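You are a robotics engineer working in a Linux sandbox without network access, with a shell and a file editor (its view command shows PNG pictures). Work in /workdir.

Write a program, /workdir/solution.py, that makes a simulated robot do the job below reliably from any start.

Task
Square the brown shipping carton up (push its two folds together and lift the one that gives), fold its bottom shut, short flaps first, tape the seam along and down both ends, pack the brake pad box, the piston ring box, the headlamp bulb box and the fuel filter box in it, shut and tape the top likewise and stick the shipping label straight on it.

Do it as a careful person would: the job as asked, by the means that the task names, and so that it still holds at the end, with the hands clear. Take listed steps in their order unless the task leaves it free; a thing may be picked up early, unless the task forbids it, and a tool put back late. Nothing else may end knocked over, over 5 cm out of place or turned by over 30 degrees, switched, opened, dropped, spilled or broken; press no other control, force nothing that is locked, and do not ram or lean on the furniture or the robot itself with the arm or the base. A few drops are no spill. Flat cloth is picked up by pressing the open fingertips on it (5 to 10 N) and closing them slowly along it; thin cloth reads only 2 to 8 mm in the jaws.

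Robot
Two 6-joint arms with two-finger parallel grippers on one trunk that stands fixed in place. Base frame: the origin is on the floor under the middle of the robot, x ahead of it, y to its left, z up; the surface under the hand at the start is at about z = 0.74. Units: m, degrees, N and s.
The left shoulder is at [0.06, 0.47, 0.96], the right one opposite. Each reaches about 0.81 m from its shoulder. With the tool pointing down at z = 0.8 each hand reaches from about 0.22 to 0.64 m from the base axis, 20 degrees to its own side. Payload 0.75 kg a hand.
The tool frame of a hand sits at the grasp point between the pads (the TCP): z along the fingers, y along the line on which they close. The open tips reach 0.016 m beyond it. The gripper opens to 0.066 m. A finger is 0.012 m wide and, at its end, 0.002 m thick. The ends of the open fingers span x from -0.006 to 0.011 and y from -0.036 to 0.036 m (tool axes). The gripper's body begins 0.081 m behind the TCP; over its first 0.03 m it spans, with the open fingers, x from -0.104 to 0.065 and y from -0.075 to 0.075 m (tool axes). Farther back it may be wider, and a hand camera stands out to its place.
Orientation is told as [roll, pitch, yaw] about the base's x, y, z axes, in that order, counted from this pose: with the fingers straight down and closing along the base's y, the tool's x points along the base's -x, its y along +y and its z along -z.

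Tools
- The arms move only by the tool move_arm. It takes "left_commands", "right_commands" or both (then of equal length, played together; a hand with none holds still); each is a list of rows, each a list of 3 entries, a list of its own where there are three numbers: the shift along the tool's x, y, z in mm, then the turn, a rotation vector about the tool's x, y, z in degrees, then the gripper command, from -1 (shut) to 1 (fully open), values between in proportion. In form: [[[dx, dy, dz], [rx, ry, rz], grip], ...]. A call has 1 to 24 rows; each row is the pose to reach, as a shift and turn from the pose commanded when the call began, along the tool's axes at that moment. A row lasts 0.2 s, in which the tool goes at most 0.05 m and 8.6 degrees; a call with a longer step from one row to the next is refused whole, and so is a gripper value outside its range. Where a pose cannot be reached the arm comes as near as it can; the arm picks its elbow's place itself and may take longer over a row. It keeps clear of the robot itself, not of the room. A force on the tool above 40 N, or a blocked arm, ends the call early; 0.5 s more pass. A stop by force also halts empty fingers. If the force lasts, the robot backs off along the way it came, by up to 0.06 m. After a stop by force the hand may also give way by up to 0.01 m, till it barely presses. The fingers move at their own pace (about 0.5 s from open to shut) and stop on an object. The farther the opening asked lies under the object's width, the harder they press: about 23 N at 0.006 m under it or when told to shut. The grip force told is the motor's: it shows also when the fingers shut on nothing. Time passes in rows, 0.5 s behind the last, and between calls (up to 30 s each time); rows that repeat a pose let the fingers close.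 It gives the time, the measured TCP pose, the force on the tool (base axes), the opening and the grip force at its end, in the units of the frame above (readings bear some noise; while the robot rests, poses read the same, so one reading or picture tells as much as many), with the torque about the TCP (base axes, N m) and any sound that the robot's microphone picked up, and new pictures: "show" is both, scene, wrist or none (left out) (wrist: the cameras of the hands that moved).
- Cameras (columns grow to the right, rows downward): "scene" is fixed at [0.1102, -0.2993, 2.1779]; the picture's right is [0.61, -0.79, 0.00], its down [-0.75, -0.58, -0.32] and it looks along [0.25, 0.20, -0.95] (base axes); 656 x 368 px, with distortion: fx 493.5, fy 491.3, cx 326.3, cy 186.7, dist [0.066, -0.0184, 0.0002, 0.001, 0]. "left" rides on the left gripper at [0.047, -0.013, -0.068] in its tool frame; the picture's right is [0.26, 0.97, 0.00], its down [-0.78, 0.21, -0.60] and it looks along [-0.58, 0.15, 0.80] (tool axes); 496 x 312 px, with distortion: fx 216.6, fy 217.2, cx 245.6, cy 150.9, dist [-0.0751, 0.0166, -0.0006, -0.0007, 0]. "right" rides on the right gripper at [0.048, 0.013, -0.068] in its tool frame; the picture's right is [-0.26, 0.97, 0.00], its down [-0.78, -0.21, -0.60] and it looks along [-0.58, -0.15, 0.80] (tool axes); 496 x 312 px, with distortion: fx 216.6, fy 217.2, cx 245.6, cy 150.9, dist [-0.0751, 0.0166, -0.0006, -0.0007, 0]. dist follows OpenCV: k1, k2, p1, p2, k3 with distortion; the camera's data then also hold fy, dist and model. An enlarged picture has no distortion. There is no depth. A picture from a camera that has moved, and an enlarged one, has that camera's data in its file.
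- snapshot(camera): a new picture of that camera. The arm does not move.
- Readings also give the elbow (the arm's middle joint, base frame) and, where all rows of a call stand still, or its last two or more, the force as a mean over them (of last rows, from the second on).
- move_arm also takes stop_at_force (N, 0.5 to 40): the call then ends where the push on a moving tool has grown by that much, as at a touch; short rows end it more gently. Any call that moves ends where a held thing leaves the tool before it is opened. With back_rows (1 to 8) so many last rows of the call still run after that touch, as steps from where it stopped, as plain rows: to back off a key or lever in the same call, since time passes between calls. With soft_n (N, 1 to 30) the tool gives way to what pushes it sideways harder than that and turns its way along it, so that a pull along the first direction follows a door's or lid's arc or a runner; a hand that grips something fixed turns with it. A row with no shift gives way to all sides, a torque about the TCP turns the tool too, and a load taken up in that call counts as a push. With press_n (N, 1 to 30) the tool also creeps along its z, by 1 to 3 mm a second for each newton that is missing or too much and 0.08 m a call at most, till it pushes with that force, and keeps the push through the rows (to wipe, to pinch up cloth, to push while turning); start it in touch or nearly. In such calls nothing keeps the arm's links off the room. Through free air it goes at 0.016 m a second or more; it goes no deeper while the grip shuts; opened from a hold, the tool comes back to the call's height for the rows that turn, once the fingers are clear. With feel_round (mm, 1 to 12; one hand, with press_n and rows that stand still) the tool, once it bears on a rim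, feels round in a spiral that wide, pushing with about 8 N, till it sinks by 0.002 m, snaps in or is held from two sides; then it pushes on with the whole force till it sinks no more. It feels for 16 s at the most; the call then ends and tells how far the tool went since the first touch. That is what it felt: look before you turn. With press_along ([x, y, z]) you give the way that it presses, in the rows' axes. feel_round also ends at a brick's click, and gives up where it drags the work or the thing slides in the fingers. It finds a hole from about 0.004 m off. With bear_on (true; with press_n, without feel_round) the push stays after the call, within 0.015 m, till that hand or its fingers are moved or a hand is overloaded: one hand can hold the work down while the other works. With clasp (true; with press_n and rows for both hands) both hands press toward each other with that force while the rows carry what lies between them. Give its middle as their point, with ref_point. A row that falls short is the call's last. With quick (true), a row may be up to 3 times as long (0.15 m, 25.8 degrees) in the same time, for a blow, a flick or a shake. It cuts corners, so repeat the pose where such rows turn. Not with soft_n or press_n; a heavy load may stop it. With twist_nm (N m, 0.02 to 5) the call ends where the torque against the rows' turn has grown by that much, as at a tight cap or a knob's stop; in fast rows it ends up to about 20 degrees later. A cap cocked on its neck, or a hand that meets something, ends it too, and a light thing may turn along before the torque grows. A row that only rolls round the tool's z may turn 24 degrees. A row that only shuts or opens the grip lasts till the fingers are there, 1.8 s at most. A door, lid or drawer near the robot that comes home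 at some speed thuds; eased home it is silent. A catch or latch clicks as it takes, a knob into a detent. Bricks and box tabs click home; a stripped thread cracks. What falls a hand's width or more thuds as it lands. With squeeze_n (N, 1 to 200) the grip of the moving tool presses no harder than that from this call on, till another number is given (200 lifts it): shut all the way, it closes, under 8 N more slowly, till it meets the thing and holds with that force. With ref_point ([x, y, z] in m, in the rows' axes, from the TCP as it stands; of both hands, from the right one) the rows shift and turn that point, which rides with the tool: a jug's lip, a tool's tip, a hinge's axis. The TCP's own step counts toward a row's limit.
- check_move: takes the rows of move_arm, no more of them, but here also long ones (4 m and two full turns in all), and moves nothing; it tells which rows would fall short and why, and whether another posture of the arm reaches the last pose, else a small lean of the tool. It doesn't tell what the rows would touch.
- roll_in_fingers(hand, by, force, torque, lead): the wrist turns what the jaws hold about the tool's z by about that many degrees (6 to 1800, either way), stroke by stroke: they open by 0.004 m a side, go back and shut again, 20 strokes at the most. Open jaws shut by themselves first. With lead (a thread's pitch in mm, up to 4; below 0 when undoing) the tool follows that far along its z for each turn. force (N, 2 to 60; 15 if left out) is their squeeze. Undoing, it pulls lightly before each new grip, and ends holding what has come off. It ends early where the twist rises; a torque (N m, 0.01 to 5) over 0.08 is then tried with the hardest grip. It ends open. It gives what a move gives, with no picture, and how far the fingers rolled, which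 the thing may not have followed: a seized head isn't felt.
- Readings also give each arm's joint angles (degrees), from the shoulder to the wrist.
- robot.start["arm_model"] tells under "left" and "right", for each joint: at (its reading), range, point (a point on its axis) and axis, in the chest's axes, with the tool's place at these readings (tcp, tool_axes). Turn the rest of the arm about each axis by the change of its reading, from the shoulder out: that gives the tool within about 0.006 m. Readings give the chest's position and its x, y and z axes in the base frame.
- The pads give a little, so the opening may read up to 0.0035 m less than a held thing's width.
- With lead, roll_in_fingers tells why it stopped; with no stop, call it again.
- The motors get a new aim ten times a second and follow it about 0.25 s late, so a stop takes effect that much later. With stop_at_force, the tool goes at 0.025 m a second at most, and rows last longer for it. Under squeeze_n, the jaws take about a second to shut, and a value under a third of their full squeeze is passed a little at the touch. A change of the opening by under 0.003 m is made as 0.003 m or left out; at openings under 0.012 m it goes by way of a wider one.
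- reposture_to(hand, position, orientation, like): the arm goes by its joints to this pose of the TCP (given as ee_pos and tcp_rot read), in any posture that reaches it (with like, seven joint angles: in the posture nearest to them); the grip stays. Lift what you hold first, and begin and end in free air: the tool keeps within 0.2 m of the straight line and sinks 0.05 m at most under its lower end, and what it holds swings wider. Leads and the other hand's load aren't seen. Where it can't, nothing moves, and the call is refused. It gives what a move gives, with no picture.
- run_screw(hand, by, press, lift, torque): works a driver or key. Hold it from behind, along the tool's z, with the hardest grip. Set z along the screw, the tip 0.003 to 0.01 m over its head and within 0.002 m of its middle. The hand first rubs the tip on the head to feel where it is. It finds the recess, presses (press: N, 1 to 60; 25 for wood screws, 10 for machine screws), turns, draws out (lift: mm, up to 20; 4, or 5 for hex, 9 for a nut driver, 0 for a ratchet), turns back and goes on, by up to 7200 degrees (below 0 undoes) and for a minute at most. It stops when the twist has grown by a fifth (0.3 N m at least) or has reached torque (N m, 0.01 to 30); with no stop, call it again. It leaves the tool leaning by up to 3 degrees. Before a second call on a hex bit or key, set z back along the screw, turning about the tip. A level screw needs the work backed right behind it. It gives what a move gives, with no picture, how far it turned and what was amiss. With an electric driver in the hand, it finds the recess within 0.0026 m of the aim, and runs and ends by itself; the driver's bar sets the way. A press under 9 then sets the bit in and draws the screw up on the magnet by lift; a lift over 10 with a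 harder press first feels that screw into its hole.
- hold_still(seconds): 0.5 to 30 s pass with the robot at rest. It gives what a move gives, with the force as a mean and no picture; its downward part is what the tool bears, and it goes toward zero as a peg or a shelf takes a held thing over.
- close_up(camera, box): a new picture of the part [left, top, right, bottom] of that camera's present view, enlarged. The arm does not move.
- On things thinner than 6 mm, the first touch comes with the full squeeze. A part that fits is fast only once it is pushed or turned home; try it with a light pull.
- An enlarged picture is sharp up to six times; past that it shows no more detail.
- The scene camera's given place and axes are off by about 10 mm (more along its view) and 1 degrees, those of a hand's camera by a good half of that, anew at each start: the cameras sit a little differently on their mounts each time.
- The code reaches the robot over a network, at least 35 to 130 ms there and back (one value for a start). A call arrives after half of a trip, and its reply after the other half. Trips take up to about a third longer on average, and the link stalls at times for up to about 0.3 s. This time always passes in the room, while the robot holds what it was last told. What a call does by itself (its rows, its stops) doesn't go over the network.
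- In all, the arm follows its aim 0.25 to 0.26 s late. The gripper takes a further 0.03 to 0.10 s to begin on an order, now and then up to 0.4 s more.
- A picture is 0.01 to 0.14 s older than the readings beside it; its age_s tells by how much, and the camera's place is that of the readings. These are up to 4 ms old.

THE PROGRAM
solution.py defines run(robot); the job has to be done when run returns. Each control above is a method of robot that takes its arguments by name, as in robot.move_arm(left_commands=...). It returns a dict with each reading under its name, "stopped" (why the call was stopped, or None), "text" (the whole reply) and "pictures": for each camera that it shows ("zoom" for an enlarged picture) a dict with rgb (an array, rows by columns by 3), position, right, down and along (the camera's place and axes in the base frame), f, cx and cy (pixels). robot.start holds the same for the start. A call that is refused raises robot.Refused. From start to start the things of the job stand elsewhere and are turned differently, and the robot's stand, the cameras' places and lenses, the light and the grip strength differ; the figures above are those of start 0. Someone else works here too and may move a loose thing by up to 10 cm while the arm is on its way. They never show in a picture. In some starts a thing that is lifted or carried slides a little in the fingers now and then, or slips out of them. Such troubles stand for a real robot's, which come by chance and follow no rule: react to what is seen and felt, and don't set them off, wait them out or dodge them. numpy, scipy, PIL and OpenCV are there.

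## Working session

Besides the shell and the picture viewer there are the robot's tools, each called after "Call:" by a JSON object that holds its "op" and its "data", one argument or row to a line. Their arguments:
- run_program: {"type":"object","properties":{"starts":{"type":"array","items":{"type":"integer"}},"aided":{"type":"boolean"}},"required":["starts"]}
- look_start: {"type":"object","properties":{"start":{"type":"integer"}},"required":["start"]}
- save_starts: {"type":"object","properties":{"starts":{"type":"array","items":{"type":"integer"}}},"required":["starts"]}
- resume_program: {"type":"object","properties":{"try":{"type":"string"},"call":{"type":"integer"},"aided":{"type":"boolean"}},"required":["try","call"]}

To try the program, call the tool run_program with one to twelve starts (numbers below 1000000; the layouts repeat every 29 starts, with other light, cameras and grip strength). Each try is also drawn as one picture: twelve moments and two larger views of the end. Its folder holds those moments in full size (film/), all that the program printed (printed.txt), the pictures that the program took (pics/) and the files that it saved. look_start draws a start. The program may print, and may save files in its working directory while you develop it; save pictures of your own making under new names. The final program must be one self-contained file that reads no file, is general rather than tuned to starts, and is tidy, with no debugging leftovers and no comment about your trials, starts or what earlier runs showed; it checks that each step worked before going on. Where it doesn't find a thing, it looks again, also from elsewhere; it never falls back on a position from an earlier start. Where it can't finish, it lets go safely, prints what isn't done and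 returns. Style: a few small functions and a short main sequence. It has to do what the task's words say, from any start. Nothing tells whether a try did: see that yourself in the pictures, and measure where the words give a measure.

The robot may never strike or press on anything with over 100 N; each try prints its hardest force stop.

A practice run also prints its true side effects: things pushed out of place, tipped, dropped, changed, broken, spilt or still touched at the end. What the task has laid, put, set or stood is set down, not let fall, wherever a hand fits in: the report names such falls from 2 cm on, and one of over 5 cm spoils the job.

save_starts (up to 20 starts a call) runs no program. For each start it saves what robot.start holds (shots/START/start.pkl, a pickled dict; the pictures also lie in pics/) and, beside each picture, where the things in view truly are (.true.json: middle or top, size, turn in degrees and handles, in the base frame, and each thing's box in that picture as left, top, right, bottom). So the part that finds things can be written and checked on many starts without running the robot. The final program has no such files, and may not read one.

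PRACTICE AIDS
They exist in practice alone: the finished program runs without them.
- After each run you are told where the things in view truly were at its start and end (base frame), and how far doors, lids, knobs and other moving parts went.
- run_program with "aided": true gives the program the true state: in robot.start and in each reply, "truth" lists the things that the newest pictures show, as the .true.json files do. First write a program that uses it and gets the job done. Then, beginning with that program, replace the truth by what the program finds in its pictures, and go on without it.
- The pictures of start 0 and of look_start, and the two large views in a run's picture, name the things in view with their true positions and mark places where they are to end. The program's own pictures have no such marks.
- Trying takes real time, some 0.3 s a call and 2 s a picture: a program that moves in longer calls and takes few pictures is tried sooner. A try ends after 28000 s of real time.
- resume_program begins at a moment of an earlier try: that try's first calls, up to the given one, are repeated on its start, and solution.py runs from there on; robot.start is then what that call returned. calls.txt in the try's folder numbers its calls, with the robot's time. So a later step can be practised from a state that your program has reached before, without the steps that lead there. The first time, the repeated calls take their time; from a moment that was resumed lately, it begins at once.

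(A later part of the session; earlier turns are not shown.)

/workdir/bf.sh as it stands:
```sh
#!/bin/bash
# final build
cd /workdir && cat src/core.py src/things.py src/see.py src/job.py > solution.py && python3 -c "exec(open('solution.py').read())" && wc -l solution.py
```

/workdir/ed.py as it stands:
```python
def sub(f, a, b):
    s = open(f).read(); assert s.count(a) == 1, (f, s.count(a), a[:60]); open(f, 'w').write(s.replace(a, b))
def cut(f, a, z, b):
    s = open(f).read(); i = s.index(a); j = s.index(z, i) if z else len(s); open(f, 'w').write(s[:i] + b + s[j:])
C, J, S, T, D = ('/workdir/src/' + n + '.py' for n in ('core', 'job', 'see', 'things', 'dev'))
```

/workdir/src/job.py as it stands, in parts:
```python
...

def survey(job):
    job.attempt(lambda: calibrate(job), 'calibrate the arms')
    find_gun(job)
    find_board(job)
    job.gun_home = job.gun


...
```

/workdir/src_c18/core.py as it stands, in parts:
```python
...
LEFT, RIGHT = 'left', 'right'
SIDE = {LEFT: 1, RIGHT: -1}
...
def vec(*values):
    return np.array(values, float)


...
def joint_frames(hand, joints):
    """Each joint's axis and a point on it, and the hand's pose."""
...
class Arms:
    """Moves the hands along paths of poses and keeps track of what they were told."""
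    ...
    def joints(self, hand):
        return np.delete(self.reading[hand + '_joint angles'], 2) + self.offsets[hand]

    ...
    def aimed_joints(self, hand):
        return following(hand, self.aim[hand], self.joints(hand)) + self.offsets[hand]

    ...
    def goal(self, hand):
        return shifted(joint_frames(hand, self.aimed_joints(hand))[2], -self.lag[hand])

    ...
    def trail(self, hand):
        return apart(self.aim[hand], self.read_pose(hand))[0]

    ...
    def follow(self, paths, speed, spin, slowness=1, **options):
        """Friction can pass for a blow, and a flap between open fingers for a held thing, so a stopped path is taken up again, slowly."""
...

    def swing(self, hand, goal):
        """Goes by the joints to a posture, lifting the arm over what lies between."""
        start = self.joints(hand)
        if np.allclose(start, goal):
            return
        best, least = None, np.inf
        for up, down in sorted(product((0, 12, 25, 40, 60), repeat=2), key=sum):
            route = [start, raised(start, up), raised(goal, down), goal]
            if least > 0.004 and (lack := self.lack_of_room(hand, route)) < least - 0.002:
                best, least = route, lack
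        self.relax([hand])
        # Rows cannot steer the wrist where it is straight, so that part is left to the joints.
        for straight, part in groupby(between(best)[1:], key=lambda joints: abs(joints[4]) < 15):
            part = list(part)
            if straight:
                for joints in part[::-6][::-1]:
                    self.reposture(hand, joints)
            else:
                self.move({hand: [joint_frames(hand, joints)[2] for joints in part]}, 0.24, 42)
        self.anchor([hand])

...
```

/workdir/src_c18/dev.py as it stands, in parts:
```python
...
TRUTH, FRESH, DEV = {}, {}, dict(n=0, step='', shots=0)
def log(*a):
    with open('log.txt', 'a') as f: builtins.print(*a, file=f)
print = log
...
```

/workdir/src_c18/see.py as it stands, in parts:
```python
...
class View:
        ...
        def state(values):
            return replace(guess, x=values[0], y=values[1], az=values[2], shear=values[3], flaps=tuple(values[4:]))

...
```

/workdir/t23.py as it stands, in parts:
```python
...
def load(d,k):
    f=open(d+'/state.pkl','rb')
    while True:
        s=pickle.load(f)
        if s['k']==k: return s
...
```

View /workdir/runs/180_start316/film/11_149s.png

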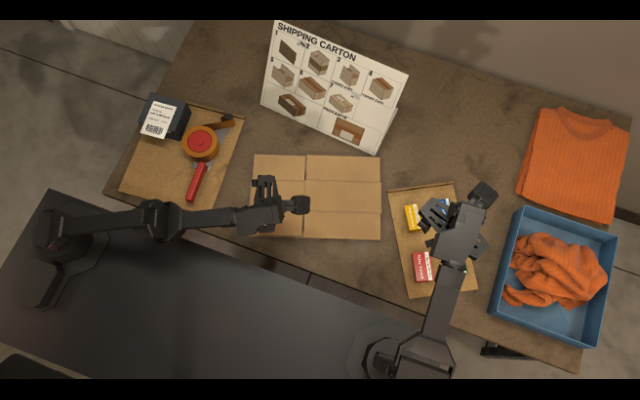

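```bash
cd /workdir; cat > once_j.py <<'E'
_call0 = Arms.call
def call(s, name, aims, **k):
    try: _call0(s, name, aims, **k)
    finally:
        if LEFT in aims: log('  J', DEV['n'], name, len(k.get('left_commands', [])), s.joints(LEFT).round(), 'aim', s.aimed_joints(LEFT).round(), 'trail', round(s.trail(LEFT), 3))
Arms.call = call
_swing0 = Arms.swing
def swing(s, hand, goal):
    log(' SWING', hand, s.joints(hand).round(), goal.round()); _swing0(s, hand, goal)
Arms.swing = swing
E
./b.py -l 0 -x once_j.py; grep -n "def wrist" -A14 src/see.py
```

```text
312:    def wrist(self, hand):
313-        """A view from a hand's camera, with the dark fingers masked."""
314-        self.arms.wait(0.4)
315-        view = View(self.robot.snapshot(camera=hand)['pictures'][hand], self.arms.pose(hand) @ self.mounts[hand])
316-        dark = np.uint8(view.rgb.max(2) < 0.33 * np.percentile(view.rgb.max(2), 95))
317-        dark[:len(dark) // 4] = 0
318-        view.covered = cv2.dilate(cv2.morphologyEx(dark, cv2.MORPH_OPEN, np.ones((7, 7))), np.ones((9, 9)))
319-        return view
320-
321-    def calibrate(self, carton, shots, touches):
322-        """Finds the mounts and joint offsets under which all shots and touches agree on the flat carton.
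323-
324-        A shot is a camera, the joint angles of its arm and a view; a touch is the joint angles with the fingertips on the carton.
325-        """
326-        def meaning(values):
```

Call:
{"op": "run_program", "data": {
  "starts": [316],
  "aided": true
}}

```text
start 316: the program ran to its end; ended at 146 s after 69 calls; force stops 0; side effects: none; picture: runs/181_start316/film.png
truly, at the start (base frame, m): brake pad box middle [0.357, -0.495, 0.764], turned 25.0 degrees; brown shipping carton inside top [0.388, -0.053, 0.828], turned -71.0 degrees; piston ring box middle [0.406, -0.582, 0.76], turned 32.0 degrees; headlamp bulb box middle [0.488, -0.422, 0.769], turned 30.0 degrees; fuel filter box middle [0.537, -0.509, 0.768], turned 27.0 degrees; shipping label middle [0.492, 0.415, 0.824], turned -85.0 degrees; brown shipping carton left bottom flap middle [0.334, -0.034, 0.749], turned to 0.0 degrees (shut 90.0, open 0.0); brown shipping carton left wall middle [0.419, -0.005, 0.749], turned to 2.0 degrees (shut 90.0, open 0.0); brown shipping carton front bottom flap middle [0.342, -0.068, 0.742], turned to 0.0 degrees (shut 90.0, open 0.0); brown shipping carton left top flap middle [0.504, 0.024, 0.749], turned to 0.0 degrees (shut 90.0, open 0.0); brown shipping carton front top flap middle [0.519, -0.008, 0.742], turned to 0.0 degrees (shut 90.0, open 0.0); brown shipping carton back bottom flap middle [0.396, -0.229, 0.752], turned to 0.0 degrees (shut 90.0, open 0.0); brown shipping carton back wall middle [0.485, -0.199, 0.752], turned to 178.0 degrees (shut 90.0, open 0.0); brown shipping carton back top flap middle [0.574, -0.169, 0.752], turned to 0.0 degrees (shut 90.0, open 0.0); red tape gun middle [0.444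, 0.263, 0.778], turned 5.0 degrees; spares board middle [0.456, -0.497, 0.75], turned -61.0 degrees
truly, at the end (base frame, m): brown shipping carton middle [0.43, -0.038, 0.742], turned -71.0 degrees; brake pad box middle [0.357, -0.495, 0.764], turned 25.0 degrees; brown shipping carton inside top [0.388, -0.053, 0.828], turned -71.0 degrees; piston ring box middle [0.406, -0.582, 0.76], turned 32.0 degrees; headlamp bulb box middle [0.488, -0.422, 0.769], turned 30.0 degrees; fuel filter box middle [0.537, -0.509, 0.768], turned 27.0 degrees; shipping label middle [0.492, 0.415, 0.824], turned -85.0 degrees; brown shipping carton left bottom flap middle [0.334, -0.034, 0.749], turned to 0.0 degrees (shut 90.0, open 0.0); brown shipping carton left wall middle [0.419, -0.005, 0.749], turned to 2.0 degrees (shut 90.0, open 0.0); brown shipping carton front bottom flap middle [0.342, -0.068, 0.742], turned to 0.0 degrees (shut 90.0, open 0.0); brown shipping carton left top flap middle [0.504, 0.024, 0.749], turned to 0.0 degrees (shut 90.0, open 0.0); brown shipping carton front top flap middle [0.519, -0.008, 0.742], turned to 0.0 degrees (shut 90.0, open 0.0); brown shipping carton back bottom flap middle [0.396, -0.229, 0.752], turned to 0.0 degrees (shut 90.0, open 0.0); brown shipping carton back wall middle [0.485, -0.199, 0.752], turned to 178.0 degrees (shut 90.0, open 0.0); red tape gun middle [0.444, 0.263, 0.778], turned 5.0 degrees; brown shipping carton back top flap middle [0.574, -0.169, 0.752], turned to 0.0 degrees (shut 90.0, open 0.0)
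truly, parts that move: brown shipping carton left bottom flap turns from 90 (shut) to 0 (open) degrees: 0 at the start, 0 to 0 on the way, 0 at the end; brown shipping carton left wall turns from 90 (shut) to 0 (open) degrees: 2 at the start, 2 to 2 on the way, 2 at the end; brown shipping carton front bottom flap turns from 90 (shut) to 0 (open) degrees: 0 at the start, 0 to 0 on the way, 0 at the end; brown shipping carton left top flap turns from 90 (shut) to 0 (open) degrees: 0 at the start, 0 to 0 on the way, 0 at the end; brown shipping carton front top flap turns from 90 (shut) to 0 (open) degrees: 0 at the start, 0 to 0 on the way, 0 at the end; brown shipping carton back bottom flap turns from 90 (shut) to 0 (open) degrees: 0 at the start, 0 to 0 on the way, 0 at the end; brown shipping carton back wall turns from 90 (shut) to 0 (open) degrees: 178 at the start, 178 to 178 on the way, 178 at the end; brown shipping carton back top flap turns from 90 (shut) to 0 (open) degrees: 0 at the start, 0 to 0 on the way, 0 at the end
```

```bash
cd /workdir; head -48 runs/181_start316/log.txt | cut -c1-170
```

```text
== 0 survey 0 t=0
 SWING left [ 59.  62.  11.   0. 110.  59.] [ 35.  27.  11.   0. 110.  59.]
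  J 1 move_arm 15 [ 35.  32.   2.   1. 112.  59.] aim [35. 12. 38.  0. 91. 59.] trail 0.01
 SWING right [ 27. -14. 111.   0.  84.  26.] [  3. -14. 111.   0.  84.  26.]
  4 (0.435,-0.114) az 109 sh 2 lying fl [0 0 0 0] m 28 
  J 5 move_arm 1 [ 35.  32.   2.   1. 112.  59.] aim [35. 12. 38.  0. 91. 59.] trail 0.009
 SWING left [ 35.  32.   2.   1. 112.  59.] [  84.   55.   41.  -55.   85. -106.]
  J 6 move_arm 24 [ 68.  60.   2. -38. 104. -61.] aim [ 68.  41.  40. -38.  85. -50.] trail 0.008
  J 7 move_arm 18 [  82.   71.    2.  -51.  100. -125.] aim [  84.   55.   41.  -55.   85. -106.] trail 0.018
  J 8 move_arm 2 [  83.   71.    2.  -51.  100. -125.] aim [  84.   55.   41.  -55.   85. -106.] trail 0.018
 SWING left [  83.   71.    2.  -51.  100. -125.] [65. 23. 83. -4. 53. 70.]
  J 10 move_arm 24 [ 74.  72.   1. -30. 100.   6.] aim [ 70.  38.  58. -18.  68.  11.] trail 0.043
  J 11 move_arm 10 [ 68.  72.   1. -11. 110.  68.] aim [65. 23. 83. -4. 54. 70.] trail 0.073
  J 12 reposture_to 0 [ 68.  72.   1. -11. 110.  68.] aim [65. 23. 83. -4. 54. 70.] trail 0.073
  J 13 move_arm 2 [ 68.  72.   1. -11. 110.  68.] aim [65. 23. 83. -4. 54. 70.] trail 0.073
 SWING left [ 68.  72.   1. -11. 110.  68.] [ 27.  31.  85.  43.  70. -47.]
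  J 15 move_arm 24 [ 52.  73.   1.   9. 113.  27.] aim [51. 53. 40. 11. 90. 22.] trail 0.009
  J 16 move_arm 13 [ 32.  73.   1.  35. 121. -14.] aim [ 27.  31.  85.  43.  70. -47.] trail 0.043
  J 17 reposture_to 0 [ 32.  73.   1.  35. 121. -14.] aim [ 27.  31.  85.  43.  70. -47.] trail 0.043
  J 18 move_arm 2 [ 32.  73.   1.  35. 121. -14.] aim [ 27.  31.  85.  43.  70. -47.] trail 0.043
 SWING left [ 32.  73.   1.  35. 121. -14.] [ 72.  10. 120. -57.  33.  30.]
  J 20 move_arm 24 [ 41.  73.   2.  14. 114.   0.] aim [42. 52. 40. 12. 92. -3.] trail 0.013
   NOTE 21 stopped in row 17 (left hand): the arm was blocked; the commanded pose is now the measured one
  J 21 move_arm 17 [ 68.  72.   2. -32. 120. -13.] aim [ 68.  62.  20. -29. 112.  -8.] trail 0.0
Trouble in trying to calibrate the arms: stopped in row 17 (left hand): the arm was blocked; the commanded pose is now the measured one
   NOTE 22 left hand out of reach, approached as far as the arm can: row 2 (row 2: joint 2, 3 at its end (1 is at the shoulder); short by 0.006 m and 2.0 degrees)
  J 22 move_arm 16 [ 68.  72.   2. -32. 120. -13.] aim [ 73.  35.  39. -35.  95.  -9.] trail 0.185
 SWING left [ 68.  72.   2. -32. 120. -13.] [ 32.  37.   2. -32. 120. -13.]
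   NOTE 24 left hand out of reach, approached as far as the arm can: row 1 (row 1: joint 2, 3 at its end (1 is at the shoulder); short by 0.037 m and 6.0 degrees)
  J 24 move_arm 14 [ 68.  72.   2. -32. 120. -13.] aim [ 32.  17.  40. -29.  99.  -3.] trail 0.462
  J 25 reposture_to 0 [ 32.  38.   2. -32. 118. -13.] aim [ 32.  17.  40. -29.  99.  -3.] trail 0.02
 SWING right [  2. -13.  93.   1. 101.  26.] [  2. -13.  93.   1. 101.  26.]
  J 28 move_arm 1 [ 32.  38.   2. -32. 118. -13.] aim [ 32.  17.  40. -29.  99.  -3.] trail 0.019
 SWING left [ 32.  38.   2. -32. 118. -13.] [  84.   55.   41.  -55.   85. -106.]
  J 29 move_arm 24 [ 71.  66.   2. -51. 103. -95.] aim [ 71.  46.  40. -50.  88. -80.] trail 0.01
  J 30 move_arm 8 [  82.   71.    2.  -49.  101. -124.] aim [  84.   55.   41.  -55.   85. -107.] trail 0.012
  J 31 move_arm 2 [  82.   71.    2.  -49.  101. -124.] aim [  84.   55.   41.  -55.   85. -107.] trail 0.012
 SWING left [  82.   71.    2.  -49.  101. -124.] [65. 23. 83. -4. 53. 70.]
  J 33 move_arm 24 [ 73.  72.   1. -26. 102.   4.] aim [ 70.  38.  58. -17.  69.  11.] trail 0.048
  J 34 move_arm 10 [ 67.  72.   1.  -9. 111.  67.] aim [65. 23. 83. -4. 54. 70.] trail 0.072
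  J 35 reposture_to 0 [ 67.  72.   1.  -9. 111.  67.] aim [65. 23. 83. -4. 54. 70.] trail 0.072
  J 36 move_arm 2 [ 67.  72.   1.  -9. 111.  67.] aim [65. 23. 83. -4. 54. 70.] trail 0.072
 SWING left [ 67.  72.   1.  -9. 111.  67.] [ 27.  31.  85.  43.  70. -47.]
  J 38 move_arm 24 [ 51.  73.   1.  12. 113.  26.] aim [51. 53. 40. 12. 91. 21.] trail 0.009
  J 39 move_arm 13 [ 32.  73.   1.  35. 121. -13.] aim [ 27.  31.  85.  43.  70. -47.] trail 0.043
  J 40 reposture_to 0 [ 32.  73.   1.  35. 121. -13.] aim [ 27.  31.  85.  43.  70. -47.] trail 0.043
  J 41 move_arm 2 [ 32.  73.   1.  35. 121. -13.] aim [ 27.  31.  85.  43.  70. -47.] trail 0.043
 SWING left [ 32.  73.   1.  35. 121. -13.] [ 72.  10. 120. -57.  33.  30.]
```

```bash
cd /workdir; python3 - <<'E'
import pickle,glob,numpy as np
rows=[]
for f in glob.glob('shots/*/start.pkl'):
    s=int(f.split('/')[1]); d=pickle.load(open(f,'rb'))
    rows.append((min(d['left_joint angles'][3],d['right_joint angles'][3]),s,d['left_joint angles'],d['right_joint angles']))
for r in sorted(rows)[:5]: print(r)
print(len(rows))
rows=[]
for f in glob.glob('runs/*/state.pkl'):
    try: d=pickle.load(open(f,'rb'))
    except Exception: continue
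    if d.get('k')==0 and 'q' in d: rows.append((round(min(d['q']['left'][2],d['q']['right'][2]),1),f.split('/')[1],d['q']['left'].round().tolist(),d['q']['right'].round().tolist()))
for r in sorted(rows)[:14]: print(r)
print(len(rows), len({r[1].split('start')[1] for r in rows}))
E
```

```text
(15.5, 15, [67.0, 57.8, 0.0, 15.5, 0.0, 107.9, 66.6], [21.4, -15.7, 0.0, 103.4, 0.1, 92.9, 21.3])
(35.7, 21, [57.4, 43.9, 0.0, 35.7, 0.0, 101.4, 57.1], [7.1, -3.1, 0.0, 97.2, 0.0, 86.7, 7.0])
(36.3, 13, [58.2, 46.9, 0.0, 36.3, 0.0, 97.9, 57.9], [6.6, -5.3, 0.0, 100.8, 0.0, 85.4, 6.5])
(37.1, 3, [58.2, 46.5, 0.0, 37.1, 0.1, 97.5, 57.8], [7.0, -0.8, 0.0, 91.7, 0.1, 89.8, 6.9])
(46.2, 14, [57.3, 41.5, 0.0, 46.2, 0.0, 93.4, 57.0], [21.7, -8.3, 0.0, 103.9, 0.0, 85.1, 21.6])
29
(np.float64(10.8), '180_start316', [59.0, 62.0, 11.0, 0.0, 110.0, 59.0], [27.0, -14.0, 111.0, 0.0, 84.0, 26.0])
(np.float64(10.8), '181_start316', [59.0, 62.0, 11.0, 0.0, 110.0, 59.0], [27.0, -14.0, 111.0, 0.0, 84.0, 26.0])
(np.float64(15.5), '115_start15', [67.0, 58.0, 16.0, 0.0, 108.0, 67.0], [21.0, -16.0, 103.0, 0.0, 93.0, 21.0])
(np.float64(15.5), '129_start15', [67.0, 58.0, 16.0, 0.0, 108.0, 67.0], [21.0, -16.0, 103.0, 0.0, 93.0, 21.0])
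(np.float64(15.5), '130_start15', [67.0, 58.0, 16.0, 0.0, 108.0, 67.0], [21.0, -16.0, 103.0, 0.0, 93.0, 21.0])
(np.float64(15.5), '136_start15', [67.0, 58.0, 16.0, 0.0, 108.0, 67.0], [21.0, -16.0, 103.0, 0.0, 93.0, 21.0])
(np.float64(31.1), '151_start73', [66.0, 50.0, 31.0, 0.0, 100.0, 66.0], [-0.0, -15.0, 108.0, 0.0, 88.0, -0.0])
(np.float64(31.4), '166_start1001', [66.0, 50.0, 31.0, 0.0, 100.0, 66.0], [21.0, -13.0, 116.0, 0.0, 78.0, 21.0])
(np.float64(31.4), '171_start1001', [66.0, 50.0, 31.0, 0.0, 100.0, 66.0], [21.0, -13.0, 116.0, 0.0, 78.0, 21.0])
(np.float64(34.0), '139_start44', [58.0, 48.0, 34.0, 0.0, 99.0, 58.0], [15.0, -23.0, 126.0, 0.0, 78.0, 15.0])
(np.float64(35.7), '065_start21', [57.0, 44.0, 36.0, 0.0, 101.0, 57.0], [7.0, -3.0, 97.0, 0.0, 87.0, 7.0])
(np.float64(35.7), '066_start21', [57.0, 44.0, 36.0, 0.0, 101.0, 57.0], [7.0, -3.0, 97.0, 0.0, 87.0, 7.0])
(np.float64(35.7), '071_start21', [57.0, 44.0, 36.0, 0.0, 101.0, 57.0], [7.0, -3.0, 97.0, 0.0, 87.0, 7.0])
(np.float64(35.7), '072_start21', [57.0, 44.0, 36.0, 0.0, 101.0, 57.0], [7.0, -3.0, 97.0, 0.0, 87.0, 7.0])
164 91
```

```bash
cd /workdir; python3 - <<'E'
from ed import *
sub(C, '''    def swing(self, hand, goal):
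''', '''    def bend_elbow(self, hand):
        """A straight elbow folds the wrong way when the arm is lifted, so the forearm dips first."""
        joints = self.joints(hand)
        if joints[2] < 30:
            bends = vec(0, 0, 6, 0, 6, 0), vec(0, -17, 40, 0, -17, 0)
            self.follow({hand: [joint_frames(hand, joints + bend)[2] for bend in bends]}, 0.05, 15)

    def swing(self, hand, goal):
''')
sub(J, '''def survey(job):
''', '''def survey(job):
    for hand in SIDE:
        job.arms.bend_elbow(hand)
''')
E
./b.py -l 0 -x once_j.py
```

```text
(no output)
```

Call:
{"op": "run_program", "data": {
  "starts": [316,15],
  "aided": true
}}

```text
start 316: the program ran to its end; ended at 189 s after 75 calls; force stops 0; side effects: none; picture: runs/182_start316/film.png
truly, at the start (base frame, m): brake pad box middle [0.357, -0.495, 0.764], turned 25.0 degrees; brown shipping carton inside top [0.388, -0.053, 0.828], turned -71.0 degrees; piston ring box middle [0.406, -0.582, 0.76], turned 32.0 degrees; headlamp bulb box middle [0.488, -0.422, 0.769], turned 30.0 degrees; fuel filter box middle [0.537, -0.509, 0.768], turned 27.0 degrees; shipping label middle [0.492, 0.415, 0.824], turned -85.0 degrees; brown shipping carton left bottom flap middle [0.334, -0.034, 0.749], turned to 0.0 degrees (shut 90.0, open 0.0); brown shipping carton left wall middle [0.419, -0.005, 0.749], turned to 2.0 degrees (shut 90.0, open 0.0); brown shipping carton front bottom flap middle [0.342, -0.068, 0.742], turned to 0.0 degrees (shut 90.0, open 0.0); brown shipping carton left top flap middle [0.504, 0.024, 0.749], turned to 0.0 degrees (shut 90.0, open 0.0); brown shipping carton front top flap middle [0.519, -0.008, 0.742], turned to 0.0 degrees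 (shut 90.0, open 0.0); brown shipping carton back bottom flap middle [0.396, -0.229, 0.752], turned to 0.0 degrees (shut 90.0, open 0.0); brown shipping carton back wall middle [0.485, -0.199, 0.752], turned to 178.0 degrees (shut 90.0, open 0.0); brown shipping carton back top flap middle [0.574, -0.169, 0.752], turned to 0.0 degrees (shut 90.0, open 0.0); red tape gun middle [0.444, 0.263, 0.778], turned 5.0 degrees; spares board middle [0.456, -0.497, 0.75], turned -61.0 degrees
truly, at the end (base frame, m): brake pad box middle [0.357, -0.495, 0.764], turned 25.0 degrees; brown shipping carton inside top [0.393, -0.051, 0.828], turned -73.0 degrees; piston ring box middle [0.406, -0.582, 0.76], turned 32.0 degrees; headlamp bulb box middle [0.488, -0.422, 0.769], turned 30.0 degrees; fuel filter box middle [0.537, -0.509, 0.768], turned 27.0 degrees; shipping label middle [0.492, 0.415, 0.824], turned -85.0 degrees; orange work t-shirt middle [0.482, -0.843, 0.788], its own corners (two of the hem, then the upper outer ends) [[0.481, -0.715, 0.754], [0.507, -0.851, 0.746], [0.36, -0.74, 0.745], [0.547, -0.764, 0.745]], the middle of its top edge [0.453, -0.972, 0.749], 13% lying open; laundry basket middle [0.465, -0.845, 0.782], turned -90.0 degrees; spares board middle [0.456, -0.497, 0.75], turned -61.0 degrees
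truly, parts that move: brown shipping carton left bottom flap turns from 90 (shut) to 0 (open) degrees: 0 at the start, 0 to 0 on the way, 0 at the end; brown shipping carton left wall turns from 90 (shut) to 0 (open) degrees: 2 at the start, 2 to 2 on the way, 2 at the end; brown shipping carton front bottom flap turns from 90 (shut) to 0 (open) degrees: 0 at the start, 0 to 0 on the way, 0 at the end; brown shipping carton left top flap turns from 90 (shut) to 0 (open) degrees: 0 at the start, 0 to 0 on the way, 0 at the end; brown shipping carton front top flap turns from 90 (shut) to 0 (open) degrees: 0 at the start, 0 to 0 on the way, 0 at the end; brown shipping carton back bottom flap turns from 90 (shut) to 0 (open) degrees: 0 at the start, 0 to 0 on the way, 0 at the end; brown shipping carton back wall turns from 90 (shut) to 0 (open) degrees: 178 at the start, 178 to 178 on the way, 178 at the end; brown shipping carton back top flap turns from 90 (shut) to 0 (open) degrees: 0 at the start, 0 to 0 on the way, 0 at the end

start 15: the program ran to its end; ended at 196 s after 76 calls; force stops 0; side effects: none; picture: runs/182_start15/film.png
truly, at the start (base frame, m): brake pad box middle [0.449, -0.461, 0.764], turned -91.0 degrees; brown shipping carton inside top [0.301, -0.066, 0.828], turned -87.0 degrees; piston ring box middle [0.349, -0.467, 0.76], turned -84.0 degrees; headlamp bulb box middle [0.458, -0.611, 0.769], turned -86.0 degrees; fuel filter box middle [0.358, -0.617, 0.768], turned -89.0 degrees; shipping label middle [0.468, 0.368, 0.824], turned -87.0 degrees; brown shipping carton left bottom flap middle [0.254, -0.033, 0.749], turned to 0.0 degrees (shut 90.0, open 0.0); brown shipping carton left wall middle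 [0.344, -0.029, 0.749], turned to 2.0 degrees (shut 90.0, open 0.0); brown shipping carton front bottom flap middle [0.252, -0.069, 0.742], turned to 0.0 degrees (shut 90.0, open 0.0); brown shipping carton left top flap middle [0.434, -0.025, 0.749], turned to 0.0 degrees (shut 90.0, open 0.0); brown shipping carton front top flap middle [0.439, -0.06, 0.742], turned to 0.0 degrees (shut 90.0, open 0.0); brown shipping carton back bottom flap middle [0.26, -0.238, 0.752], turned to 0.0 degrees (shut 90.0, open 0.0); brown shipping carton back wall middle [0.354, -0.234, 0.752], turned to 178.0 degrees (shut 90.0, open 0.0); brown shipping carton back top flap middle [0.447, -0.229, 0.752], turned to 0.0 degrees (shut 90.0, open 0.0); red tape gun middle [0.415, 0.218, 0.778], turned 3.0 degrees; spares board middle [0.404, -0.549, 0.75], turned -177.0 degrees
truly, at the end (base frame, m): brake pad box middle [0.449, -0.461, 0.764], turned -91.0 degrees; brown shipping carton inside top [0.301, -0.066, 0.828], turned -88.0 degrees; piston ring box middle [0.349, -0.467, 0.76], turned -84.0 degrees; headlamp bulb box middle [0.458, -0.611, 0.769], turned -86.0 degrees; fuel filter box middle [0.358, -0.617, 0.768], turned -89.0 degrees; shipping label middle [0.468, 0.368, 0.824], turned -87.0 degrees
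truly, parts that move: brown shipping carton left bottom flap turns from 90 (shut) to 0 (open) degrees: 0 at the start, 0 to 0 on the way, 0 at the end; brown shipping carton left wall turns from 90 (shut) to 0 (open) degrees: 2 at the start, 2 to 2 on the way, 2 at the end; brown shipping carton front bottom flap turns from 90 (shut) to 0 (open) degrees: 0 at the start, 0 to 0 on the way, 0 at the end; brown shipping carton left top flap turns from 90 (shut) to 0 (open) degrees: 0 at the start, 0 to 0 on the way, 0 at the end; brown shipping carton front top flap turns from 90 (shut) to 0 (open) degrees: 0 at the start, 0 to 0 on the way, 0 at the end; brown shipping carton back bottom flap turns from 90 (shut) to 0 (open) degrees: 0 at the start, 0 to 0 on the way, 0 at the end; brown shipping carton back wall turns from 90 (shut) to 0 (open) degrees: 178 at the start, 178 to 178 on the way, 178 at the end; brown shipping carton back top flap turns from 90 (shut) to 0 (open) degrees: 0 at the start, 0 to 0 on the way, 0 at the end
```

```bash
cd /workdir; head -9 runs/182_start316/log.txt | cut -c1-150; head -6 runs/182_start15/log.txt | cut -c1-150; grep -v "^  J\|SWING" runs/182_start316/log.txt; sed -n 547,730p src/job.py
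```

```text
== 0 survey 0 t=0
  J 1 move_arm 14 [59. 46. 50.  0. 93. 59.] aim [59. 45. 51.  0. 93. 59.] trail 0.01
 SWING left [59. 46. 50.  0. 93. 59.] [35. 11. 50.  0. 93. 59.]
  J 2 move_arm 12 [35. 12. 49.  1. 95. 58.] aim [35. 12. 48.  0. 95. 59.] trail 0.006
 SWING right [ 27. -14. 111.   0.  84.  26.] [  3. -14. 111.   0.  84.  26.]
  5 (0.435,-0.114) az 109 sh 2 lying fl [0 0 0 0] m 28 
  J 6 move_arm 1 [35. 12. 49.  1. 95. 58.] aim [35. 12. 48.  0. 95. 59.] trail 0.006
 SWING left [35. 12. 49.  1. 95. 58.] [  84.   55.   41.  -55.   85. -106.]
  J 7 move_arm 24 [ 77.  48.  41. -47.  87. -83.] aim [ 77.  49.  41. -47.  87. -83.] trail 0.008
== 0 survey 0 t=0
  J 1 move_arm 16 [67. 42. 55.  0. 91. 66.] aim [67. 41. 56.  0. 91. 67.] trail 0.009
 SWING left [67. 42. 55.  0. 91. 66.] [67.  7. 55.  0. 91. 66.]
  J 2 move_arm 12 [67.  8. 54. -0. 92. 67.] aim [67.  8. 53. -0. 92. 67.] trail 0.009
 SWING right [ 21. -16. 103.   0.  93.  21.] [-99.  12.  77.   0.  93.  21.]
  5 (0.329,-0.144) az 92 sh 2 lying fl [0 0 0 0] m 25 
== 0 survey 0 t=0
  5 (0.435,-0.114) az 109 sh 2 lying fl [0 0 0 0] m 28 
   touch l 9.9 F11
   touch r 10.9 F18
  72 tape gun [347 236] 6 m 26 err [-5 -2  0] 1
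  75 spares board [ 453 -495] 29 m 26 err [-3  2 -1] 0
   offsets [ 0.7 -0.  -0.2 -1.3  1.3  2.1] [ 0.1 -0.3  0.4 -0.9  1.5 -1.2]
== end call 75 t 188.8


def steady(job):
    """Bears on the carton beside the seam with the right hand, so that the gun neither pushes it away nor tips it."""
    job.arms.grip({RIGHT: SHUT}, 1)
    job.arms.travel(RIGHT, shifted(beside_seam(job), 0.04 * Z))
    bear_on(job.arms, beside_seam(job), 15)


def gun_at(job, along, up, tilt, across=0.0, side=0.0):
    """The left hand's pose for the gun's roller here on the carton, its handle tilted forward and to the left."""
    upright = np.column_stack([-Z, -X, Y])
    return job.carton.frame @ pose(vec(along, across, up), turn(Y, tilt) @ upright @ turn(Y, side)) @ GUN_HELD


def gun_grip(job):
    """The left hand's pose on the lying gun, leant off the carton as far as the hand's width calls for."""
    grip, room = job.gun @ GUN_GRIP, to_gun(job, job.carton.point(0.124, 0.089, 0))
    return turned(grip, grip[:3, 3], job.gun[:3, 0], -np.interp(room, (0.068, 0.096), (15, 0)))


def gun_way(job):
    """From above the gun's place to the carton's left side."""
    grip = gun_grip(job)
    return [shifted(grip, 0.13 * Z + 0.04 * job.gun[:3, 0]), pose(vec(*grip[:2, 3], 1.04), lean(0, 5, 180)),
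            gun_at(job, 0.04, 0.1, 10, 0.18)]


def grasp(arms, hand, grip, look, height):
    """Lowers an open hand to a grip, once a look from just above finds the thing between the fingers."""
    for _ in range(3):
        arms.reach({hand: shifted(grip, height * Z)}, 0.08)
        before, grip = grip, look()
        if np.less(apart(before, grip), (0.006, 5)).all():
            arms.reach({hand: shifted(grip, 0.6 * height * Z)}, 0.08)
            arms.approach({hand: grip})
            return arms.reach({hand: grip})
    raise Trouble('it does not keep its place')


def check_hold(arms, hand, width):
    if abs(arms.opening(hand) - width) > 0.007:
        arms.grip({hand: OPEN})
        raise Trouble('the fingers missed it')


def take_gun(job):
    """Lifts the handle in an easy grip, so that it swings to its stop on the hand, and only then grips hard."""
    def look():
        job.gun = first_found('tape gun', 3, [job.sight.wrist(LEFT).gun(place_of(job.gun), (0.04, 0.04))])
        return gun_grip(job)

    arms = job.arms
    find_gun(job, [LEFT])
    arms.grip({LEFT: OPEN}, 1)
    arms.travel(LEFT, shifted(gun_grip(job), 0.12 * Z), gun_grip(job), *gun_way(job))
    grasp(arms, LEFT, look(), look, 0.055)
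    arms.grip({LEFT: SHUT}, 7, squeeze_n=18)
    check_hold(arms, LEFT, 0.02)
    way = gun_way(job)
    arms.move({LEFT: [shifted(gun_grip(job), 0.07 * Z + 0.012 * job.gun[:3, 0]), way[0]]}, 0.08)
    arms.grip({LEFT: SHUT}, 4, squeeze_n=200)
    arms.tool[LEFT] = inv(GUN_HELD)[:3, 3]
    arms.move({LEFT: way[1:]}, 0.12)


def put_gun_back(job):
    arms, job.gun = job.arms, job.gun_home
    arms.move({LEFT: gun_way(job)[::-1]}, 0.12)
    arms.tool[LEFT] = 0 * Z
    arms.reach({LEFT: shifted(gun_grip(job), 0.004 * Z)}, 0.06)
    arms.grip({LEFT: 0.4})
    arms.move({LEFT: shifted(gun_grip(job), 0.15 * Z)})


def take_hold(job, frame, way, forces):
    """Presses the roller on the card, harder and then to either side, until the tape is heard to take."""
    arms = job.arms
    for aside in np.outer(job.lane + vec(0, 0.016, -0.016), job.carton.frame[:3, 1]):
        arms.relax([LEFT])
        arms.reach({LEFT: shifted(frame, aside - 0.024 * way)}, 0.08, 0.004)
        for force in forces:
            arms.heard = ''
            arms.track({LEFT: shifted(frame, aside)}, {LEFT: force * way})
            if 'rip' in arms.heard:
                return aside, force
        arms.move({LEFT: shifted(frame, aside - 0.024 * way)}, 0.08)
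    raise Trouble('the tape did not take')


def roll_off(job, frames, way, forces, least=0):
    """Lays tape along these poses, close enough to leave no gap, until the roller runs off the edge of the face that it presses on."""
    arms, way = job.arms, job.carton.frame[:3, :3] @ way
    aside, force = take_hold(job, frames[0], way, forces)
    depths = []
    for frame in frames:
        arms.track({LEFT: shifted(frame, aside)}, {LEFT: max(force + 1.5, least) * way})
        depths.append(-arms.error(LEFT, frame) @ way)
        if depths[-1] > np.median(depths) + 0.014:
            break
    arms.relax([LEFT])


def tape_top(job, end):
    """From the middle of the seam to one end."""
    start, tilts = (0.035, (20, 10)) if end > 0 else (0.045, (10, 0))
    job.arms.reach({LEFT: gun_at(job, start, 0.095, tilts[0])}, 0.1, 0.005)
    frames = [gun_at(job, start + end * gone, FACE + 0.012, np.interp(gone, (0, 0.06), tilts), 0, 1)
              for gone in np.arange(0, 0.18 - end * start, 0.013)]
    roll_off(job, frames, -Z, (5, 8, 10), 10)
    job.arms.move({LEFT: gun_at(job, end * 0.165, 0.05, tilts[1])}, 0.08)


def tape_wall(job, end):
    """Down first and then up over the edge, since the roller may be a finger's width higher or lower than the arm reads."""
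    tilt, side = (58, 3) if end > 0 else (-6, 0)
    job.arms.reach({LEFT: [gun_at(job, end * 0.17, 0.09, 10), gun_at(job, end * 0.17, 0.03, tilt, 0, side)]}, 0.1, 0.005)
    frames = [gun_at(job, end * 0.136, up, tilt, 0, side) for up in (0.022, 0.008, -0.006, *np.arange(-0.006, 0.11, 0.007))]
    roll_off(job, frames, -end * X, (3, 5.5, 7, 8.5))
    job.arms.move({LEFT: gun_at(job, end * 0.11, 0.105, tilt, 0, side)}, 0.06)


def lay_tape(job):
    """Makes the strokes that are still wanting. The first holds the flaps, and frees the right hand from the seam."""
    arms = job.arms
    try:
        for stroke, end in job.bare:
            stroke(job, end)
            job.expect(taped=True)
            if arms.grips[RIGHT] == OPEN:
                arms.shift({RIGHT: 0.04 * Z})
                steady(job)
    finally:
        if arms.holds(LEFT):
            roller = at(inv(job.carton.frame) @ arms.pose(LEFT), arms.tool[LEFT])
            arms.shift({LEFT: max(0.11 - roller[2], 0) * Z}, 0.08)
            arms.move({LEFT: gun_at(job, roller[0] / 2, 0.11, 0, 0.1)}, 0.1, 25)
            put_gun_back(job)


def seal(job, lane):
    """The gun sits a little differently in each grip, so each try aims at another lane across the seam."""
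    job.lane = lane
    job.attempt(lambda: (steady if job.carton.taped else shut_and_hold)(job), 'hold the long flaps shut')
    job.attempt(lambda: take_gun(job), 'take the tape gun', hands=[LEFT])
    lay_tape(job)
    job.arms.draw_back(RIGHT)


def shows_tape(spots, *views):
    """Glare can give tape the colour of card in one view."""
    return all(any(view.contrast(spot) > 0.07 for view in views) for spot in spots)


def bare_strokes(job):
    """Looks from above and from both ends, every 2 cm, for strokes that have left a place bare."""
    carton = job.look()
    above = job.sight.scene(carton.point(0, 0, FACE), 0.2)
    for hand, end in SIDE.items():
        job.arms.grip({hand: OPEN}, 1)
        job.arms.travel(hand, pose(carton.point(end * 0.24, 0, FACE + 0.05), lean(carton.az + 90 + 90 * end, 0)))
        view = job.sight.wrist(hand)
        if not shows_tape(carton.frame @ [pose(vec(end * along, 0, FACE)) for along in np.arange(0.01, 0.12, 0.02)], view, above):
            yield tape_top, end
        if not shows_tape(carton.frame @ [pose(vec(end * 0.124, 0, FACE - down), turn(Y, 90 * end)) for down in (0.012, 0.03, 0.048)], view):
            yield tape_wall, end


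def is_sealed(job):
    job.bare = [(stroke, end) for end in (1, -1) for stroke in (tape_top, tape_wall)]
    if job.carton.taped:
        job.expect(flaps=(90, 90, 90, 90))
        job.bare = list(bare_strokes(job))
        job.expect(taped=any((tape_top, end) not in job.bare for end in (1, -1)))
    return not job.bare


def shut_and_tape(job):
    lanes = cycle((0.003, 0.012, -0.007))
    spread(job)
    job.until(lambda: is_sealed(job), lambda: seal(job, next(lanes)), 'shut and tape the carton', tries=6)


def clasping(middle, az, roll, tilt, gap=0.0):
```

```bash
cd /workdir; awk '/== 10 /,0' runs/180_start315/log.txt | cut -c1-210
```

```text
== 10 fold_short_flaps 763 t=1284
  793 (0.419,-0.005) az 46 sh 92 based fl [ 67   0 -24 -22] m 68 
   NOTE 804 right hand out of reach, approached as far as the arm can: row 2 (row 2: joint 6 at its end (1 is at the shoulder); short by 0.019 m and 0.0 degrees)
   NOTE 811 right hand out of reach, approached as far as the arm can: row 1 (row 1: joint 6 at its end (1 is at the shoulder); short by 0.006 m and 1.0 degrees)
  823 (0.419,-0.004) az 46 sh 92 based fl [ 67  68 -24 -22] m 64 
  854 (0.420,-0.004) az 46 sh 92 based fl [ 93  95 -24 -22] m 62 
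== 11 shut_and_tape 854 t=1418
   shut merits [21, 11] -1.7 height 7 F 22.3
   held  [5 0 2] f5 [ 6  2 -4] f8.5
Trouble in trying to shut and tape the carton: the tape did not take
  1008 (0.419,-0.004) az 47 sh 92 based m 25 
   BARE tape [ 1 48 52 50 49 45] [40 35 36] [0 1 1 1 1 1] [ 4  4 33]
  1022 (0.419,-0.004) az 46 sh 93 based fl [90 90 55 83] m 35 !! TRUE (0.425,-0.002) az 46 sh 92 based
   shut merits [15, 16] 0.9 height 7 F 21.5
  1049 tape gun [450 246] 1 m 31 err [-4 -1  0] 1
   NOTE 1139 stopped in row 4 (left hand): the force on the tool passed its limit at 40 N (the readings are from after the stop); the commanded pose is now the measured one
   NOTE give lay_tape left 66
   held  [5 1 2] ASIDE-3 f5 [ 6 17  3] ASIDE-3 f5 [5 7 3] f8.5
  1186 (0.462,0.028) az 42 sh 93 based m 39 
   BARE tape [50 51 51 50 50 47] [38 34 33] [60 61 61 61 59 58] [ 2 52 51]
   held  [  2  -3 -14] f7
   BARE tape [48 48 49 49 47 44] [27 26 17] [57 59 60 60 60 60] [ 5 53 51]
  1280 tape gun [454 247] -1 m 32 err [-3  0  0] 0
Trouble in trying to take the tape gun: the fingers missed it
  1301 tape gun [454 262] -5 m 33 err [-3  0  0] 0
   held  [ 2 -1  2] f7
   BARE tape [47 48 47 45 43 38] [30 20 17] [59 59 60 61 60 60] [ 5 53 54]
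  1372 tape gun [453 239] 1 m 31 err [-3  0  0] 0
   held  [ 1  0 -8] ASIDE-4 f3
   BARE tape [47 46 44 42 40 36] [27 25 19] [59 61 60 62 59 59] [ 5 55 55]
  1472 tape gun [457 239] 1 m 31 err [-3  0  0] 0
Trouble in trying to take the tape gun: the fingers missed it
  1491 tape gun [458 255] -5 m 31 err [-3 -1  0] 0
   held  [ 0 -2 -5] f5.5
   tape [45 45 42 41 36 37] [29 23 19] [58 61 60 61 60 59] [57 56 53]
== 12 put_label_on 1563 t=2538
   labelled False LABEL [349 196  31] yaw -40 tilt 0
  1570 label [589 406] 2 m 30 err [-6 -4  0] 0
   NOTE 1611 left hand out of reach, approached as far as the arm can: row 13 (row 13: joint 5 at its end (1 is at the shoulder); short by 0.009 m and 0.0 degrees)
  1615 (0.463,0.023) az 42 sh 93 based m 36 
   labelled True LABEL [ 6 33 56] yaw 3 tilt 4
== end call 1617 t 2623.0
```

```bash
cd /workdir; cp -r src src_c19; ./bf.sh; wc -l solution.py; grep -n "truth\|TRUTH\|log(" solution.py | head
```

```text
1845 solution.py
1845 solution.py
638:        red, green, blue = cv2.split(np.log(cv2.GaussianBlur(self.rgb, (0, 0), 0.8) + 12))
```

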